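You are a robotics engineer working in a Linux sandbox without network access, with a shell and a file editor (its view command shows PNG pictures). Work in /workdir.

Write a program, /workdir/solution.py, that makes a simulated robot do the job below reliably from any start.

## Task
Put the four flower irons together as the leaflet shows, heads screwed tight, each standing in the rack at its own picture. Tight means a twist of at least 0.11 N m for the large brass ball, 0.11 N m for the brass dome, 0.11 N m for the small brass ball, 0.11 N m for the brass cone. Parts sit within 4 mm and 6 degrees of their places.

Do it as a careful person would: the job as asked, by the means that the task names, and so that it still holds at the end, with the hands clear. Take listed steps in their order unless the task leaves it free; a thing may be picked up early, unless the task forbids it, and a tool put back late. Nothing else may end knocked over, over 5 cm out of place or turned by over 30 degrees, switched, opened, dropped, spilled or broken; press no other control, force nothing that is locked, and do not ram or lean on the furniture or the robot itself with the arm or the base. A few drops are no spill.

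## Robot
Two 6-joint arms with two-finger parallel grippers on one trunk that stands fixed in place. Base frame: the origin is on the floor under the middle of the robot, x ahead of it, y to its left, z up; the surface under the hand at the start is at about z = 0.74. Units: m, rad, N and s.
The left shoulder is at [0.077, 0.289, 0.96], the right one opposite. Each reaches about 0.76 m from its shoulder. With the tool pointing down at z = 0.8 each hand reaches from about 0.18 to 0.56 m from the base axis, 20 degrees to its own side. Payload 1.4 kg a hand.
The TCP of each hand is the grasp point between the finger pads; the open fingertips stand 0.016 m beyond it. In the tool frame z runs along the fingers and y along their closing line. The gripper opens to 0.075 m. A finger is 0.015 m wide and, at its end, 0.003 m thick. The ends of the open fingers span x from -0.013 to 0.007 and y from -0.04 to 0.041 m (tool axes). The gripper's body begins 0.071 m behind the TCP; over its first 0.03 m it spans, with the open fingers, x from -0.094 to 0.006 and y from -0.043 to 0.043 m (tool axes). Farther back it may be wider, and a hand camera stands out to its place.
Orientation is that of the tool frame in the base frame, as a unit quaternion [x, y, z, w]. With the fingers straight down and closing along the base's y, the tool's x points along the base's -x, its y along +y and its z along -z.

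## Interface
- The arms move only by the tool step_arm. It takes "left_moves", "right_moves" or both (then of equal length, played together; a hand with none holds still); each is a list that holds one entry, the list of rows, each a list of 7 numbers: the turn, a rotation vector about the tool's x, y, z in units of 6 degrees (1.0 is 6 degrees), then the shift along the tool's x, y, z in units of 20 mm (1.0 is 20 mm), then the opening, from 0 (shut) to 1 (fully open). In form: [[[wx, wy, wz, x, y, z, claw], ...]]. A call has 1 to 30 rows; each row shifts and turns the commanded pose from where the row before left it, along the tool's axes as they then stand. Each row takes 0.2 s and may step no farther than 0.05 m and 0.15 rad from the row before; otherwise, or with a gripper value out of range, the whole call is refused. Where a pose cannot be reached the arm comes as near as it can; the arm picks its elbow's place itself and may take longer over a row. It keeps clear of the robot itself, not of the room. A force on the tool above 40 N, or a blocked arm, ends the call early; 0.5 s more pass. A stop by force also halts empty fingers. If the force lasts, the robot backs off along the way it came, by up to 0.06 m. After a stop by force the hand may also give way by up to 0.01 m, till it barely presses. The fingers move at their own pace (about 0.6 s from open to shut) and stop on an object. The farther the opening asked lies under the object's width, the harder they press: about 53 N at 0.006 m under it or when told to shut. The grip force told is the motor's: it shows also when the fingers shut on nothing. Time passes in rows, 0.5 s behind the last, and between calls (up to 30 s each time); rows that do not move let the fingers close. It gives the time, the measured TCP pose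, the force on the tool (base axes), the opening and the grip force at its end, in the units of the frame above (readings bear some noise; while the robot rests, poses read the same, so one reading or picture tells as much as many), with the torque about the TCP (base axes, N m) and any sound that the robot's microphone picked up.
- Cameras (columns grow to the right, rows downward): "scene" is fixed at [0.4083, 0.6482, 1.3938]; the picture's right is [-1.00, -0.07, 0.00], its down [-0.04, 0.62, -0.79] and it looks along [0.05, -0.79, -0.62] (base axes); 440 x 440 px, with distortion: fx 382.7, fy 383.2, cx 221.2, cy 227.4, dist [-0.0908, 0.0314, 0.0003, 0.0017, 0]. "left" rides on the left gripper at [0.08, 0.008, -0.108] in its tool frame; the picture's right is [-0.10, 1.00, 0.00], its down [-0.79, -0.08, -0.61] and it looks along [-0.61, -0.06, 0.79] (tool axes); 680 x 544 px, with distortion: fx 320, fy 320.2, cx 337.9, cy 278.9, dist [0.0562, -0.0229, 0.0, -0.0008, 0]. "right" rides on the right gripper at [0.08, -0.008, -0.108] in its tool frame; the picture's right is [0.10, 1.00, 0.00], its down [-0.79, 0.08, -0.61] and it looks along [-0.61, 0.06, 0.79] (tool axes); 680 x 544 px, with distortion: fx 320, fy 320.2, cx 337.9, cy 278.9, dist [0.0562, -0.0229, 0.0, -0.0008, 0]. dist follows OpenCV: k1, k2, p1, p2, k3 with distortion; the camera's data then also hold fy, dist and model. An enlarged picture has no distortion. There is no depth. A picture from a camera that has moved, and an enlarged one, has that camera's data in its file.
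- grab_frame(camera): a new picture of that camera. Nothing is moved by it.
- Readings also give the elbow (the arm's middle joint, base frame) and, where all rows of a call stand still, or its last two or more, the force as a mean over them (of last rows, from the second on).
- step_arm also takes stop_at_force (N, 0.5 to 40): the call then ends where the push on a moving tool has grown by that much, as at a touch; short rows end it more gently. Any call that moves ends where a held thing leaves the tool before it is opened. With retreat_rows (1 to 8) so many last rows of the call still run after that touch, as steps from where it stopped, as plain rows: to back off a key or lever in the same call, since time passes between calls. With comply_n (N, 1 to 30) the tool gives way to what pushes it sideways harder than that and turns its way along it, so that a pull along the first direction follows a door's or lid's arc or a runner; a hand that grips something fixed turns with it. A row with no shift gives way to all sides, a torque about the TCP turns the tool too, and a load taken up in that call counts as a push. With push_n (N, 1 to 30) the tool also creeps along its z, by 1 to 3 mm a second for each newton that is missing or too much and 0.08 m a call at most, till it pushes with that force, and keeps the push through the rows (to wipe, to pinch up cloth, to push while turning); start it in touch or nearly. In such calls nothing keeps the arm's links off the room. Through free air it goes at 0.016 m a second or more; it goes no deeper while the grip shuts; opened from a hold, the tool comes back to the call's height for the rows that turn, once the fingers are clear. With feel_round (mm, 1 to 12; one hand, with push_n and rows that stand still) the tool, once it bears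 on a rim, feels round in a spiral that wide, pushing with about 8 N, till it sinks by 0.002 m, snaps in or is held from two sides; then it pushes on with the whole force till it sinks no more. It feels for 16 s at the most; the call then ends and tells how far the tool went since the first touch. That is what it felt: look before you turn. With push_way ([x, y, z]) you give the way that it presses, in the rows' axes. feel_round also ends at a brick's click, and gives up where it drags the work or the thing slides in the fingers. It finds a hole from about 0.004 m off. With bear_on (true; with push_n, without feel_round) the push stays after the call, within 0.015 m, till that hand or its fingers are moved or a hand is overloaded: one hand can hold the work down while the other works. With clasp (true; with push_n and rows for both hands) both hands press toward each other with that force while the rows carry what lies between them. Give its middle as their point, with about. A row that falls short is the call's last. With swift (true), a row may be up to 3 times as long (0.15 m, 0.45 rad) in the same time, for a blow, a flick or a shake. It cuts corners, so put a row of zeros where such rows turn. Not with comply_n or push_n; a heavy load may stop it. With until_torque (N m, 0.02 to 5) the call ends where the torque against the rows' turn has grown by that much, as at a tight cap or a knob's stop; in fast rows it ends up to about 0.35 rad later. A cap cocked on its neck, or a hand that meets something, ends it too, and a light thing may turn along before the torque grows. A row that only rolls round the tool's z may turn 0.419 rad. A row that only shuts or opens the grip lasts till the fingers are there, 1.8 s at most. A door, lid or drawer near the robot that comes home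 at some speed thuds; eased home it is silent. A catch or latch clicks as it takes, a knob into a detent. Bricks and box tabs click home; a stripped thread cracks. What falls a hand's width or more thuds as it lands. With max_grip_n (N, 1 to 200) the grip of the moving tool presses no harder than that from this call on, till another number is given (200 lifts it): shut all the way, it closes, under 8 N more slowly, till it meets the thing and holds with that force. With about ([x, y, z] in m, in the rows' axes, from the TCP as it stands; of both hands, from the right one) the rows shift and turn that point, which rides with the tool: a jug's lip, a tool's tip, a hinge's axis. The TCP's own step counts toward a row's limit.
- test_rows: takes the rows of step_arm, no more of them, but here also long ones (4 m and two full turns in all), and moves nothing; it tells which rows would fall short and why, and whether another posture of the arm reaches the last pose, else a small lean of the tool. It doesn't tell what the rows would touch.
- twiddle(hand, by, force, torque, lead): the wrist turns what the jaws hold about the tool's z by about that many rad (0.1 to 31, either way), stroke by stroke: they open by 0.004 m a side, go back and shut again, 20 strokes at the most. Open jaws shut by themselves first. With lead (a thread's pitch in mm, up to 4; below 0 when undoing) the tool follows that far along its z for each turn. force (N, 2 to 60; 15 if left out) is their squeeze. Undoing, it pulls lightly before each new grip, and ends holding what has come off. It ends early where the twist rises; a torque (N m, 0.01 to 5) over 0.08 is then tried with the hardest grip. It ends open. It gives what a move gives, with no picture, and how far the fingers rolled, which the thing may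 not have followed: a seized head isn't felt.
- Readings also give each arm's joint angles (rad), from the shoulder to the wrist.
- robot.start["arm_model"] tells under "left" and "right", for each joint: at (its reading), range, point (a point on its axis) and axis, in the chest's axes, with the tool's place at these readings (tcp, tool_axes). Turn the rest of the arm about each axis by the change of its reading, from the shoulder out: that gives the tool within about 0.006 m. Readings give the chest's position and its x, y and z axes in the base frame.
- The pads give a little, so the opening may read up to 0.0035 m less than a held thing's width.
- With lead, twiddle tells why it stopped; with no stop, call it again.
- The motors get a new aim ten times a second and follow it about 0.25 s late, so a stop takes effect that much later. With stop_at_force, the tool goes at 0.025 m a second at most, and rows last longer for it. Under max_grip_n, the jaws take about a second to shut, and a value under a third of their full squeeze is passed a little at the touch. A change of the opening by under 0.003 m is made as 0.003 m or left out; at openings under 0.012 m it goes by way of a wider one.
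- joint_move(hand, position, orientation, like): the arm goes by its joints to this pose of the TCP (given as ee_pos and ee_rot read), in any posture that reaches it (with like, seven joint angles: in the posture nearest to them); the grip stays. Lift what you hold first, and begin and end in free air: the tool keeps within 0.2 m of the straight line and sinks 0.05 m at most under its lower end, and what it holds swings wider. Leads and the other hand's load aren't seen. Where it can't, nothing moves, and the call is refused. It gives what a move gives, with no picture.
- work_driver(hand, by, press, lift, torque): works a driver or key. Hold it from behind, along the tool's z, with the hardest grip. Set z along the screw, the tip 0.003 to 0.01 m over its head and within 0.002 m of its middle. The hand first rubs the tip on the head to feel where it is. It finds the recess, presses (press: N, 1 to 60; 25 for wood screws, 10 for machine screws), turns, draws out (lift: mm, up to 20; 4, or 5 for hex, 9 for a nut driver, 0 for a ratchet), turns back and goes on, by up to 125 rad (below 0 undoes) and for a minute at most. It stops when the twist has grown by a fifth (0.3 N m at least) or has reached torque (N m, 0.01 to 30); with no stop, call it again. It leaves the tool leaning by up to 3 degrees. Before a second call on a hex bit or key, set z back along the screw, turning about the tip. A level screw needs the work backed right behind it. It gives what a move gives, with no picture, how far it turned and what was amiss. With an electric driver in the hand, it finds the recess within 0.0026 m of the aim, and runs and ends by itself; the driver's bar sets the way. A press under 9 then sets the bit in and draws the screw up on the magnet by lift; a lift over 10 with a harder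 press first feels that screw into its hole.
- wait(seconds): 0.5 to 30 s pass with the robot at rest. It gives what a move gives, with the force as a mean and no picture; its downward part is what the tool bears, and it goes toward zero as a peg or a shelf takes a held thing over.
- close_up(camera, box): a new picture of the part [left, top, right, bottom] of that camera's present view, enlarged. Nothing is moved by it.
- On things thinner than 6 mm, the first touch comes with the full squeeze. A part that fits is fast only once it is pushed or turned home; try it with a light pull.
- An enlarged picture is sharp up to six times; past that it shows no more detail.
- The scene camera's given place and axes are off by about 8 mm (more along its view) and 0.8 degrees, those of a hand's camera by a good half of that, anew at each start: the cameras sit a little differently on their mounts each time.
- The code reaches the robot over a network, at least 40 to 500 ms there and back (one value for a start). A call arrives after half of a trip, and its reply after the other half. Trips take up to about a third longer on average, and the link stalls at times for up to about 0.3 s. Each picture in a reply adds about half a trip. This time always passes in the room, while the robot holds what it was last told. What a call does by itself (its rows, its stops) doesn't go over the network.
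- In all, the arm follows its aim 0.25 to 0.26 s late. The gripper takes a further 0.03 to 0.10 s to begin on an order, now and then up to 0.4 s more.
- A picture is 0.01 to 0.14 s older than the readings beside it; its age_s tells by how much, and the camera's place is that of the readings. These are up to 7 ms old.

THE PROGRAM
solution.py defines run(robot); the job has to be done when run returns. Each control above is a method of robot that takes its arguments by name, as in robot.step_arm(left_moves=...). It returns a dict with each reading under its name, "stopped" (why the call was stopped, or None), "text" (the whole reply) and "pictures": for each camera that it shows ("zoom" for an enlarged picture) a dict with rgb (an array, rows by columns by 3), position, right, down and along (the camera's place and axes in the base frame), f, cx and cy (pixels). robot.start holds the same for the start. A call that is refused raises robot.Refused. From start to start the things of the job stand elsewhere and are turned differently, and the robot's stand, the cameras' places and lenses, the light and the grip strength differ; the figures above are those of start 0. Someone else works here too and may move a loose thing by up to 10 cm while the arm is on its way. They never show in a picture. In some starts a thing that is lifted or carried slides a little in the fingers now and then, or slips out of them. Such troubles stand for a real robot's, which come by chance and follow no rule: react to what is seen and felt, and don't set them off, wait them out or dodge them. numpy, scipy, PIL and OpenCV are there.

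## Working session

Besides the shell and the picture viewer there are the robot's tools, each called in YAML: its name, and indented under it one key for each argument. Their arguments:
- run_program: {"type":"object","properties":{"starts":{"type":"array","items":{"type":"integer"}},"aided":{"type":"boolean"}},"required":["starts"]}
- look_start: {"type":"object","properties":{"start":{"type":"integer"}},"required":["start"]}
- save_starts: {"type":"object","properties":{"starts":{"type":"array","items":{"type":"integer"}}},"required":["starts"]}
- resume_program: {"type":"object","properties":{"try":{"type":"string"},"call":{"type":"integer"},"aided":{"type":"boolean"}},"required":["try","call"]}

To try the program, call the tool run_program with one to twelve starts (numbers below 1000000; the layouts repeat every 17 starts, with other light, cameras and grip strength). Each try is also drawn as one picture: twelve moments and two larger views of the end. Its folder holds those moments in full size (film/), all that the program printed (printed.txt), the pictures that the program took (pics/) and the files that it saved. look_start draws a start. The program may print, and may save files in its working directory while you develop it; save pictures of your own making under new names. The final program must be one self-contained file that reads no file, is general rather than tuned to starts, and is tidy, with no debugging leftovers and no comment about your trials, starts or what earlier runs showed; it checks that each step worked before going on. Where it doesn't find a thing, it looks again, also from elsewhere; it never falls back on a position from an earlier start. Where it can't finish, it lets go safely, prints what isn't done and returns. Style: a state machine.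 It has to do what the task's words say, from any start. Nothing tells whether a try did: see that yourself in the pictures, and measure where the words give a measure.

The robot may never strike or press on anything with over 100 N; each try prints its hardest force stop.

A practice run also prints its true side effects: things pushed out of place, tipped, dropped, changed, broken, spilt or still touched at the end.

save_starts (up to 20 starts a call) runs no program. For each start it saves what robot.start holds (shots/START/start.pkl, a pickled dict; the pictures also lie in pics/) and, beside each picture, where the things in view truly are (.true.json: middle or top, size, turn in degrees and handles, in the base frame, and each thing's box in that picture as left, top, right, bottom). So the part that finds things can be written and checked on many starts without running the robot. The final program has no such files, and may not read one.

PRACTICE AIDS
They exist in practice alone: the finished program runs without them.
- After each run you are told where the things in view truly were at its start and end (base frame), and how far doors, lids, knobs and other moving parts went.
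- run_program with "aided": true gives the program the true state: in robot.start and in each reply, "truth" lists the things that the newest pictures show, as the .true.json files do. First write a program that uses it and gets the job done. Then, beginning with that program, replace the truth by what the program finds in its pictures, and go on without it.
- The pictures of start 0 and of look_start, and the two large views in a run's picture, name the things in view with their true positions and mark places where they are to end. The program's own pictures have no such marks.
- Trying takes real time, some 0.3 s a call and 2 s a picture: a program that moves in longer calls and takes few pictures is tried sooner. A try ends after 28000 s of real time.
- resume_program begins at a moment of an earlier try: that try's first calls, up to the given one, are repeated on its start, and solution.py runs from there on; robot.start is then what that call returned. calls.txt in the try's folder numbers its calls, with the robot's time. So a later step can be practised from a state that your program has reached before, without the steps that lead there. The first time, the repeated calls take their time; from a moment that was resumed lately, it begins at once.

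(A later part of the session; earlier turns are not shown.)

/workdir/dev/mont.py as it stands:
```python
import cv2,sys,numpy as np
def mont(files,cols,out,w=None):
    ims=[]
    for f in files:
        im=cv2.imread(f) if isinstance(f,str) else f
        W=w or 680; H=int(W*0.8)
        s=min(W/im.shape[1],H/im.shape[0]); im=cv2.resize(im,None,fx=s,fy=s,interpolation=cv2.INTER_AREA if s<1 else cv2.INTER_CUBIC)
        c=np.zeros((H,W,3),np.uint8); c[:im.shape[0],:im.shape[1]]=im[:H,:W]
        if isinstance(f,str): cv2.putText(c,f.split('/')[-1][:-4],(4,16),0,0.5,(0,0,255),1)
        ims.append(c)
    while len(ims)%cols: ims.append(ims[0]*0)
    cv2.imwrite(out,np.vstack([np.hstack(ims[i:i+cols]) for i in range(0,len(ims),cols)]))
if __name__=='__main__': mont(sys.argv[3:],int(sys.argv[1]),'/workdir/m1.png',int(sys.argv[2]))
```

```bash
cd /workdir; ls; ls src dev; wc src/*.py; cat dev/harness.py; cat dev/src.py; cat dev/exp0.py | head -60
```

```text
dev
m1.png
m2.png
pics
runs
shots
show_truth.py
solution.py
src
start0
dev:
__pycache__
colours.py
ed.py
errfit.py
errfit2.py
errfit3.py
exp.py
exp0.py
harness.py
kin.py
lib.py
mont.py
old_src
ortho.py
plot.py
pnp0.py
reach.py
refine.py
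sfm.py
src.py
t_body.py
t_cal.py
t_dome.py
t_fing.py
t_fric.py
t_fric2.py
t_hand.py
t_inrack.py
t_inrack2.py
t_map.py
t_plan.py
t_probe.py
t_prof.py
t_prof2.py
t_rack.py
t_rack2.py
t_reach2.py
t_reach3.py
t_station.py
t_stops.py
t_why.py

src:
a_geometry.py
b_vision.py
c_parts.py
d_calibration.py
e_arm.py
f_space.py
g_finding.py
h_planning.py
i_handling.py
j_job.py
   235   1187   8945 src/a_geometry.py
   529   3411  28477 src/b_vision.py
    67    475   3486 src/c_parts.py
   121    661   5899 src/d_calibration.py
   218   1243  10867 src/e_arm.py
   281   1483  13427 src/f_space.py
   329   2067  18363 src/g_finding.py
   126    802   6808 src/h_planning.py
   241   1235  11588 src/i_handling.py
   192    726   7915 src/j_job.py
  2339  13290 115775 total
"""dev harness: runs the src program with logging patched in"""
import sys; sys.path.insert(0,'/workdir/dev')
import src
from exp0 import *
import traceback
LOG=[None]; T0=time.time(); ST={'n':0,'truth':None,'t':0,'pic':0,'job':None,'ov':0}
def say(*a):
    if LOG[0] is None: LOG[0]=open('log.txt','w')
    print('%4d %6.1f'%(ST['n'],ST['t']),*a,file=LOG[0],flush=True)
def wrap_method(cls,name):
    def deco(f):
        old=getattr(cls,name)
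        def new(self,*a,**k): return f(old,self,*a,**k)
        setattr(cls,name,new); return f
    return deco
@wrap_method(Link,'call')
def _(old,s,name,**k):
    r=old(s,name,**k); ST['n']+=1; ST['t']=r.get('time_s',ST['t'])
    if r.get('truth'):
        ST['truth']=r['truth']
    if name not in('grab_frame','close_up'):
        extra=[l for l in r['text'].split('\n') if not l.startswith(('left_','right_','chest','time_s','left joints','right joints','truth'))]
        if extra: say('  #',name,[x[:200] for x in extra])
    return r
def small(im,w=340): return cv2.resize(im,(w,int(w*im.shape[0]/im.shape[1])),interpolation=cv2.INTER_AREA)
@wrap_method(Arm,'develop')
def _(old,s,data):
    p=old(s,data); p.n=ST['n']; p.tnt=s.tint
    if ST.get('keep'): pickle.dump(dict(jpg=cv2.imencode('.png',p.rgb)[1],f=p.f,centre=p.centre,pose=p.pose,tool=p.tool,hidden=np.packbits(p.hidden),hand=p.hand,tnt=s.tint,joints=p.joints,swing=p.swing,truth=ST['truth']),open('p%04d.pk'%p.n,'wb'))
    return p
@wrap_method(Finder,'sight')
def _(old,s,arm,picture,shape,guess,doubt,thing=None,tries=1500):
    F=old(s,arm,picture,shape,guess,doubt,thing,tries); ST['ov']+=1
    mid=lambda P:P@Pose(p=shape.middle)
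    d=mid(F.pose).minus(mid(guess)); d[3:]=rotvec(turning(guess.axis,F.pose.axis)) if shape is not RACK else d[3:]
    say('    fit#%d %s %s sup %.2f seen %.2f'%(ST['ov'],arm.name[0],shape.name,F.support,F.seen),tw(d))
    if ST.get('overlays',True):
        im=overlay(picture,[(shape,F.pose)],in_front=s.bench.screens(arm,picture.pose.p,guess.at(shape.middle),[thing]))
        cv2.putText(im,'%d %s %.2f'%(ST['ov'],shape.name,F.support),(5,530),0,0.8,(0,255,255),2)
        cv2.imwrite('f%04d.jpg'%ST['ov'],im,[cv2.IMWRITE_JPEG_QUALITY,85])
    return F
def describe(t):
    P=t.pose; return '%s mid %s tilt %.0f head %.0f'%(t.shape.name,mm(t.middle),angle_between(P.axis,UP)/DEG,heading(P.axis)/DEG)
def save_state(obj,name):
    link=(obj.bench if hasattr(obj,'bench') else obj).arms[0].link; r=link.robot; link.robot=None; link.readings.pop('pictures',None)
    pickle.dump((obj,dict(n=ST['n'],ov=ST['ov'])),open(name,'wb')); link.robot=r

ALL={}
_old_call=Link.call
def _call(s,name,**k):
    r=_old_call(s,name,**k); note_truth(r.get('truth')); return r
Link.call=_call
def note_truth(T):
    for t in T or []:
        if t['name'] in SH or t['name']=='iron rack': ALL[(t['name'],round(t['centre'][0],2),round(t['centre'][1],2))]=t
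def gauge(b):
    t=[t for t in ALL.values() if t['name']=='iron rack'][0]; P=b.rack.pose
    return P@Pose(spin(2,t['yaw']*DEG),t['centre'][:2]+[0.74]).inv()
def check_things(b):
    G=gauge(b); say('gauge',tw(G.minus(Pose())))
    for x in b.things[1:]:
        c=[t for t in ALL.values() if SH.get(t['name']) is x.shape]
        t=min(c,key=lambda t:norm(G.at(t['centre'])-x.middle))
        say('CHECK',describe(x),'err',mm(x.middle-G.at(t['centre'])),'true tilt',t['tilt'],'yaw',t['yaw'])
import glob,sys,json,pickle
def text(upto='z'): return ''.join(open(f).read() for f in sorted(glob.glob('/workdir/src/*.py')) if f.split('/')[-1][0]<=upto)
for f in sorted(glob.glob('/workdir/src/*.py')): exec(compile(open(f).read(),f,'exec'),globals())
np.set_printoptions(precision=4,suppress=True,linewidth=200)
def loadpic(f,tint=(0.17,0.03)):
    d=json.load(open(f[:-3]+'json')); d['rgb']=cv2.imread(f)[...,::-1]; return Picture(d,tint)
def tint_of(f):
    c=log_colours(cv2.imread(f)[...,::-1],1)[440:520,200:480].reshape(-1,3); return np.median(c,0)[1:]+[0.13,0.035]
def overlay(pic,items,crop=None,scale=1,in_front=()):
    im=cv2.resize(np.ascontiguousarray(pic.rgb[...,::-1]),None,fx=scale,fy=scale,interpolation=cv2.INTER_CUBIC); U=[]
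    for shape,pose in items:
        s=Sight(pic,shape,pose,pose.p,in_front,4)
        if len(s.uv)==0: continue
        g,ok=s.offsets(3); U.append(s.uv)
        for u,o,gg in zip(s.uv,ok,g): cv2.circle(im,tuple(int(x) for x in ((u+0.5)*scale-0.5)*16),12,(0,255,0) if o and abs(gg)<1.5 else (0,0,255),-1,cv2.LINE_AA,4)
    if crop and U:
        U=np.vstack(U)*scale; a=np.maximum(U.min(0)-crop,0).astype(int); b=(U.max(0)+crop).astype(int); im=im[a[1]:b[1],a[0]:b[0]]
    return im
from mont import mont
from src import *
import time,os
def mm(x): return (np.asarray(x)*1e3).round(1)
def tw(x): return (np.asarray(x)*[1e3,1e3,1e3,57.3,57.3,57.3]).round(1)
def keep(pic,name,**k):
    pickle.dump(dict(rgb=pic.rgb,f=pic.f,centre=pic.centre,pose=pic.pose,tool=pic.tool,hidden=np.packbits(pic.hidden),tint=None,hand=pic.hand,**k),open(name+'.pk','wb'))
def unkeep(name,fmax=1e9):
    d=pickle.load(open(name,'rb')); R=d['pose'].R; hid=np.unpackbits(d['hidden'])[:d['rgb'][...,0].size].reshape(d['rgb'].shape[:2])
    if d['f']>fmax:
        k=0.5; d['rgb']=cv2.resize(d['rgb'],None,fx=k,fy=k,interpolation=cv2.INTER_AREA); d['f']*=k; d['centre']=(d['centre']+0.5)*k-0.5; hid=cv2.resize(hid,d['rgb'].shape[1::-1])
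    pic=Picture(dict(rgb=d['rgb'],f=d['f'],cx=d['centre'][0],cy=d['centre'][1],right=R[:,0],down=R[:,1],along=R[:,2],position=d['pose'].p),d['tnt'])
    pic.hidden=hid; pic.tool=d['tool']; pic.d=d; return pic
SH={'iron handle':HANDLE,'heat guard':GUARD,**{h.name:h for h in HEADS}}
```

```bash
cd /workdir; cat src/i_handling.py src/j_job.py
```

```text
# ---------------------------------------------------------------- handling parts

class Handling:
    """Takes parts, puts them down and leads them into their seats."""

    def __init__(self, finder):
        self.finder, self.bench = finder, finder.bench

    def approach(self, move, grips):
        self.bench.park(self.bench.other(move.arm))
        move.arm.open(grips.opening)
        self.bench.travel(move.arm, backed(move.tool))

    def grasp(self, arm, thing, pose, tool, grips):
        """Shut the fingers on a thing that was seen at this pose."""
        arm.glide(tool)
        if arm.settle(tool) > 4 * MM:
            raise Trouble(f"the fingers do not get round the {thing.shape.name}")
        held = arm.pose.inv() @ pose
        arm.shut(grips.force)
        if not arm.holds(grips.width):
            raise Trouble(f"the fingers missed the {thing.shape.name}")
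        thing.put(arm, arm.pose @ along(held.p * [1, 0, 1], held.axis * [1, 0, 1]))
        arm.weight = sum(part.shape.weight for part in thing.family())

    def lift(self, arm, height):
        goal = arm.pose.shifted(UP * height)
        arm.glide(goal, 0.004)
        if arm.settle(goal, 5 * MM) > 8 * MM:
            raise Trouble(f"the {arm.load.shape.name} does not come free")
        self.finder.in_hand(arm)

    def release(self, arm, bearer, pose):
        """Let what bears the load take its weight, open the fingers and draw them back."""
        thing = arm.load
        arm.bear(0)
        arm.open(thing.shape.grips.opening)
        thing.put(bearer, pose)
        arm.glide(backed(arm.pose))

    def set_down(self, move):
        arm, thing = move.arm, move.thing
        self.bench.park(self.bench.other(arm))
        self.bench.travel(arm, move.tool.shifted(UP * Planner.HOVER))
        self.finder.in_hand(arm)
        pose = move.tool @ thing.offset
        goal = move.tool.shifted(UP * (TABLE_Z - pose.p[2] - thing.shape.lowest(angle_between(pose.axis, UP))))
        arm.glide(goal, 0.004)
        arm.settle(goal, 2 * MM, 2)
        self.release(arm, None, thing.pose)

    def watch(self, arm, thing, seat):
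        """Bring the free hand's camera to where it sees the seat's mouth across the carrying hand's view."""
        mouth, carrier = seat.bearer.pose.at(seat.mouth), thing.bearer
        own = unit(flat(mouth - (carrier.pose @ carrier.lens).p))
        slope = 0.65 if seat.bearer is self.bench.rack else 0.3

        def worth(cameras):
            way = mouth - cameras.p
            across = np.abs(unit(way * [1, 1, 0]) @ np.cross(UP, own))
            return 3 * across - 6 * np.maximum(np.linalg.norm(way, axis=1), 0.22) - 2 * np.abs(unit(way)[:, 2] + slope)

        in_rack = seat.bearer is self.bench.rack
        self.bench.go_look(arm, worth, np.array([thing.pose.p, mouth, mouth + UP * (0.05 if in_rack else -0.06)]),
                           thing.family() + ([seat.bearer] if in_rack else seat.bearer.family()))

    def lead_in(self, arm, seat):
        """Bring the carried part's foot down into the mouth in measured steps; gives its height there."""
        thing, pushes = arm.load, 0
        for _ in range(16):
            offset, tilt = self.finder.measure(self.bench.arms, thing, seat)
            aside, height = norm(offset[:2]), offset[2]
            if height < -4 * MM and aside < 4 * MM or pushes and height < 2 * MM - seat.depth and aside < 1.6 * MM:
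                return height
            if height > 11 * MM:
                step = max(height - 11 * MM, 6 * MM)
            elif aside < 1.3 * MM and pushes < 3:
                step = -min(seat.depth + 2 * MM, 9 * MM)
            else:
                step = max(height - 2 * MM, 4 * MM) if height > 2.5 * MM and not pushes else 12 * MM
            pushes = pushes + 1 if step < 0 else 0
            if step > max(height, 8 * MM):
                arm.glide(arm.pose.shifted(UP * (step - height)), 0.004)
            else:
                tilt = tilt * (norm(tilt) > (1.5 if height > 11 * MM else 4) * DEG)
                arm.nudge(arm.pose.turned(rot(tilt), thing.pose.p).shifted(UP * step - offset))
        raise Trouble(f"the {thing.shape.name} does not find its seat")

    def mount(self, move, seat):
        arm, thing, other = move.arm, move.thing, self.bench.other(move.arm)
        self.bench.park(other)
        self.bench.travel(arm, move.tool.shifted(UP * (seat.depth + Planner.HOVER)))
        self.finder.in_hand(arm)
        self.watch(other, thing, seat)
        left = self.lead_in(arm, seat) + seat.depth
        if left > 3 * MM:
            goal = arm.pose.shifted(-UP * left)
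            arm.nudge(goal)
            if arm.pose.p[2] - goal.p[2] > 3 * MM:
                arm.nudge(arm.pose.shifted(UP * (goal.p[2] - arm.pose.p[2])))
        self.release(arm, seat.bearer, seat.pose)
        offset, _ = self.finder.measure([other], thing, seat)
        if norm(offset + UP * seat.depth) > 4 * MM:
            raise Trouble(f"the {thing.shape.name} is not in its seat")

    def withdraw(self, arm):
        """After trouble: let go of all but a load, and get the hand into free air."""
        if not arm.load:
            arm.weight = 0.0
            arm.open(max(arm.claw * Arm.OPEN, arm.width + 0.014 * (arm.claw == 0)))
        for _ in range(4):
            if Space(self.bench, arm).clearance(arm.q[None], arm.width, loaded=True)[0] > 0.01:
                return
            arm.glide(arm.pose.shifted(UP * 0.02) if arm.load else backed(arm.pose, 0.025), 0.005)


class Screwing:
    """One hand holds an iron up over the table while the other turns its head tight.

    A twisted handle swings square to the fingers that pinch it, so it is leant that way first, and back after.
    """

    SQUARE, SWING = 91 * DEG, np.array([35, -115]) * DEG
    LIGHT, TIGHT = 15, 0.17

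    def __init__(self, finder, holder):
        self.finder, self.bench, self.holder, self.iron = finder, finder.bench, holder, holder.load
        self.screwer, self.head = self.bench.other(holder), holder.load.head
        self.width = self.head.shape.grips.width
        self.firm = 0.66 / self.width
        self.spot = None

    def hold_up(self):
        side = self.screwer.side
        foot = np.array([0.36, 0.06 * side, 0.79])
        lean = rot(11 * DEG * np.cross(UP, unit(flat(self.screwer.chain.base - foot))))
        tool = Pose(lean @ spin(2, 42 * DEG * side), foot) @ IRON_GRIPS.tools[1, 0]
        tools = stack([tool.shifted(UP * rise) for rise in (0, 0.008, 0.016, 0.024)])
        self.bench.park(self.screwer)
        gaps = Space(self.bench, self.holder).clearance(self.holder.errors.solve(tools)[0], self.holder.width, True)
        self.bench.travel(self.holder, tools[np.minimum(gaps, 0.018).argmax()])
        self.holder.shut(200)

    def slant(self):
        return angle_between(self.holder.pose.axis, -self.iron.pose.axis)

    def expect(self, place=None):
        """Take the head's axes from the holding hand: x away from that hand, z along the iron."""
        self.finder.in_hand(self.holder)
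        axis = self.iron.pose.axis
        ahead = unit(np.cross(self.holder.pose.R[:, 1], axis))
        self.spot = Pose(np.c_[ahead, np.cross(axis, ahead), axis], self.head.pose.p if place is None else place)

    def look(self, doubt):
        """Find the head as the screwing hand's camera has it."""
        shape = self.head.shape
        picture = self.screwer.zoom(self.spot.at([shape.middle]), 0.035 + 2 * doubt)
        for slack in (doubt, 2.5 * doubt):
            found = fit(shape, self.spot, spread(slack, 0.5 * DEG), [picture], tries=3000)
            if found.support > 0.38 and found.seen > 0.4:
                self.spot = self.spot.shifted(found.pose.at(shape.middle) - self.spot.at(shape.middle))
                return
        raise Trouble(f"the {shape.name} is not seen on its iron")

    def crank(self, spot, turn, rise=0.0):
        return spot @ Pose(hand_axes(turn * self.screwer.side, 0), UP * (self.head.shape.band - 7 * MM + rise))

    def swing(self, end, turns, rises=(0, 0), pace=0.13):
        """Carry the screwing hand from one turn and rise to another, as the head goes from its spot to an end."""
        self.screwer.follow([self.crank(self.spot.towards(end, share), np.interp(share, (0, 1), turns),
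                                        np.interp(share, (0, 1), rises)) for share in np.linspace(0, 1, 30)], 0.01, pace)

    def pinch(self, turn, force):
        self.look(2.5 * MM)
        self.screwer.settle(self.crank(self.spot, turn), 1.2 * MM, 2)
        self.screwer.shut(force)
        if not self.screwer.holds(self.width):
            raise Trouble(f"the fingers missed the {self.head.shape.name}")

    def lean(self, slant, force):
        """Swing the iron in the holding hand's loosened fingers to this slant, by its head."""
        pivot = self.spot.at(self.head.pose.local(self.holder.pose.at([0, 0, 0.012])) * UP)
        end = self.spot.turned(rot(self.spot.R[:, 1] * (slant - self.slant())), pivot)
        self.pinch(0, force)
        self.holder.shut(12)
        self.swing(end.shifted(-end.axis * MM), (0, 0), pace=0.05)
        self.screwer.settle(self.crank(end, 0), 1.5 * MM, 3)
        self.holder.shut(200)
        self.iron.put(self.holder, self.iron.pose.turned(end.R @ self.spot.R.T, self.holder.pose.at([0, 0, 0.012])))
        self.screwer.open(self.width + 0.02)
        self.spot = end

    def twist(self):
        """The torque between the two hands about the iron's axis, with the joints' friction in it."""
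        return (np.array(self.screwer.reading("torque")) - self.holder.reading("torque")) @ self.spot.axis / 2

    def turn_tight(self):
        first, last = self.SWING[::self.screwer.side]
        self.look(2.5 * MM)
        line = self.spot
        self.swing(line, (0, first))
        self.swing(line, (first, last))
        idle, force, tight = self.twist(), self.LIGHT, 0
        for stroke in range(24):
            self.swing(self.spot, (last, first))
            self.pinch(first, force)
            if norm(line.local(self.spot.p)[:2]) > 9 * MM:
                raise Trouble("the iron has slid in the fingers")
            self.swing(line.shifted(line.axis * line.local(self.spot.p)[2]), (first, last))
            twist = self.twist() - idle
            self.screwer.open(self.width + 0.02)
            tight = tight + 1 if twist > self.TIGHT and force >= self.firm else 0
            if tight == 2:
                return self.swing(self.spot, (last, 0))
            if stroke >= 7 or twist > 0.07:
                force = max(self.firm, force * (1.2 if 0.08 < twist < self.TIGHT else 1))
        raise Trouble(f"the {self.head.shape.name} does not come tight")

    def run(self):
        self.hold_up()
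        self.expect()
        self.screwer.open(self.width + 0.02)
        self.bench.travel(self.screwer, self.crank(self.spot, -70 * DEG, 0.045))
        self.look(5 * MM)
        self.swing(self.spot, (-70 * DEG, 0), (0.045, 0.025))
        self.look(3 * MM)
        self.swing(self.spot, (0, 0), (0.025, 0))
        if not self.head.tight:
            if abs(self.slant() - self.SQUARE) > 6 * DEG:
                self.lean(self.SQUARE, self.LIGHT)
                self.expect(self.spot.p)
            self.turn_tight()
            self.head.tight = True
            self.expect(self.spot.p)
        self.lean(67 * DEG, self.firm)
        self.swing(self.spot, (0, 0), (0, 0.045))
        self.head.offset = Pose(p=UP * Handle.THREAD_END)
        self.holder.shut(HANDLE.grips.force)
        self.finder.in_hand(self.holder)


# ---------------------------------------------------------------- the job

class State(Enum):
    CALIBRATE = auto()
    SURVEY = auto()
    CHOOSE = auto()
    PICK = auto()
    SCREW = auto()
    PLACE = auto()
    INSPECT = auto()
    RECOVER = auto()
    LET_GO = auto()
    DONE = auto()


class Job:
    """The state machine. Each state is a method that returns the next state; trouble leads to RECOVER."""

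    ATTEMPTS = 8

    def __init__(self, robot):
        self.bench = Bench(robot)
        self.finder = Finder(self.bench)
        self.handling = Handling(self.finder)
        self.pictures = robot.start["pictures"]
        self.step, self.setbacks = "set up", Counter()
        self.planner = self.move = self.lost_at = None
        self.calibrated = self.inspected = False

    def run(self, state=State.CALIBRATE):
        while state is not State.DONE:
            try:
                state = getattr(self, state.name.lower())()
            except Trouble as trouble:
                print(f"{self.step}: {trouble}")
                self.setbacks[self.step] += 1
                self.inspected = False
                if state is State.LET_GO:
                    break
                state = State.RECOVER if self.setbacks[self.step] < self.ATTEMPTS else State.LET_GO
        print("Not done: " + "; ".join(self.undone()) if self.undone() else "All four irons stand in the rack.")

    @property
    def carrier(self):
        return next((arm for arm in self.bench.arms if arm.load), None)

    def holes(self):
        return [Seat.in_rack(self.bench.rack, hole) for hole in range(len(HEADS))]

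    def undone(self):
        if not self.calibrated:
            return ["everything"]
        faults = []
        for hole, shape in zip(self.holes(), HEADS):
            iron = hole.occupant
            if not iron:
                faults.append(f"no iron stands at the picture of the {shape.name}")
            elif not Seat.on_shaft(iron, GUARD).occupant:
                faults.append(f"the iron for the {shape.name} has no guard")
            elif not (iron.head and iron.head.tight):
                faults.append(f"the {shape.name} is not screwed tight")
        return faults

    def next_step(self):
        """The leaflet's first open step: its name, the things that could serve, their grips and their seat."""
        holes = self.holes()
        for shape in (HANDLE, GUARD):
            seats = holes if shape is HANDLE else [Seat.on_shaft(hole.occupant, GUARD) for hole in holes]
            parts = [thing for thing in self.bench.all_of(shape) if not thing.bearer]
            empty = [seat for seat in seats if not seat.occupant]
            if empty:
                seat = max(empty, key=lambda one: sum(norm(one.pose.p - part.middle) for part in parts))
                return f"{shape.name} for the {HEADS[seats.index(seat)].name}", parts, shape.grips, seat
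        for hole, shape in zip(holes, HEADS):
            iron = hole.occupant
            if not iron.head:
                return f"setting the {shape.name} on", self.bench.all_of(shape), shape.grips, Seat.on_shaft(iron, shape)
            if not iron.head.tight:
                return f"screwing the {shape.name} tight", [iron], IRON_GRIPS, hole
        return None

    def calibrate(self):
        bench = self.bench
        for arm in bench.arms:
            arm.find_fingers(self.pictures[arm.name])
        self.finder.locate_rack()
        votes = 0
        for arm in bench.arms:
            bench.park(bench.other(arm))
            votes += self.finder.calibrate(arm)
        if votes < 0:
            bench.calibration.turn_rack()
            bench.rack.put(None, bench.calibration.rack())
        self.calibrated = True
        return State.SURVEY

    def survey(self):
        self.finder.survey(self.lost_at)
        return State.CHOOSE

    def choose(self):
        for arm in self.bench.arms:
            self.bench.park(arm)
        step = self.next_step()
        if not step:
            return State.DONE if self.inspected else State.INSPECT
        self.step, things, grips, seat = step
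        if not things:
            raise Trouble("the part is not to be found")
        leeway = 2 * MM + min(self.setbacks[self.step], 3) * MM
        self.planner = Planner(self.bench, things[0].shape, grips, seat, leeway)
        self.move, self.inspected = self.planner.taking(things), False
        return State.PICK

    def pick(self):
        move, grips = self.move, self.planner.grips
        for _ in range(4):
            arm, thing = move.arm, move.thing
            if np.isinf(move.cost):
                raise Trouble(f"no grip brings the {thing.shape.name} to its seat")
            self.handling.approach(move, grips)
            pose = self.finder.find_again(arm, thing)
            if not thing.bearer:
                if not pose:
                    self.lost_at = thing.middle
                    self.bench.forget(thing)
                    raise Trouble(f"the {thing.shape.name} is no longer where it lay")
                self.finder.note(thing, pose)
                move = self.planner.taking([thing], arm)
            elif not pose:
                raise Trouble("the iron is no longer where it stood")
            tool = move.tool.shifted(flat(pose.at(thing.shape.middle) - thing.middle))
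            miss = backed(tool).minus(arm.pose)
            if move.arm is arm and np.isfinite(move.cost) and norm(miss[:3]) < 0.02 and norm(miss[3:]) < 16 * DEG:
                depth = self.planner.seat.depth if thing.bearer else 0
                self.handling.grasp(arm, thing, pose, tool, grips)
                self.handling.lift(arm, depth + Planner.HOVER)
                return State.SCREW if grips is IRON_GRIPS else State.PLACE
        raise Trouble(f"the hand does not get at the {move.thing.shape.name}")

    def screw(self):
        Screwing(self.finder, self.carrier).run()
        return State.PLACE

    def place(self):
        move = self.planner.leaving(self.carrier, self.planner.seat.bearer in self.bench.things)
        if np.isinf(move.cost):
            raise Trouble(f"there is no place for the {move.thing.shape.name}")
        if move.place:
            self.handling.set_down(move)
            self.setbacks[self.step] += 1
        else:
            self.handling.mount(move, self.planner.seat)
        return State.CHOOSE if self.setbacks[self.step] < self.ATTEMPTS else State.LET_GO

    def inspect(self):
        """Check the rack and all that should be in it; search for what turns out to be missing."""
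        self.finder.check_rack()
        for hole, shape in zip(self.holes(), HEADS):
            if self.finder.check_seat(hole, HANDLE):
                for part in (GUARD, shape):
                    self.finder.check_seat(Seat.on_shaft(hole.occupant, part), part)
        self.inspected = True
        if self.carrier:
            iron = self.carrier.load
            return State.SCREW if self.planner.grips is IRON_GRIPS and iron.head else State.PLACE
        return State.SURVEY if self.finder.missing() else State.CHOOSE

    def recover(self):
        for arm in sorted(self.bench.arms, key=lambda one: bool(one.load)):
            if arm.load:
                arm.shut(arm.load.shape.grips.force)
                if not arm.holds(arm.load.shape.grips.width):
                    self.lost_at = arm.load.middle
                    self.bench.forget(arm.load)
            self.handling.withdraw(arm)
        return State.INSPECT if self.calibrated else State.CALIBRATE

    def let_go(self):
        """Give up: leave what is held on the table, and take the hands away."""
        self.recover()
        if self.carrier:
            self.handling.set_down(self.planner.leaving(self.carrier, False))
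        for arm in self.bench.arms:
            self.bench.park(arm)
        return State.DONE


def run(robot):
    Job(robot).run()
```

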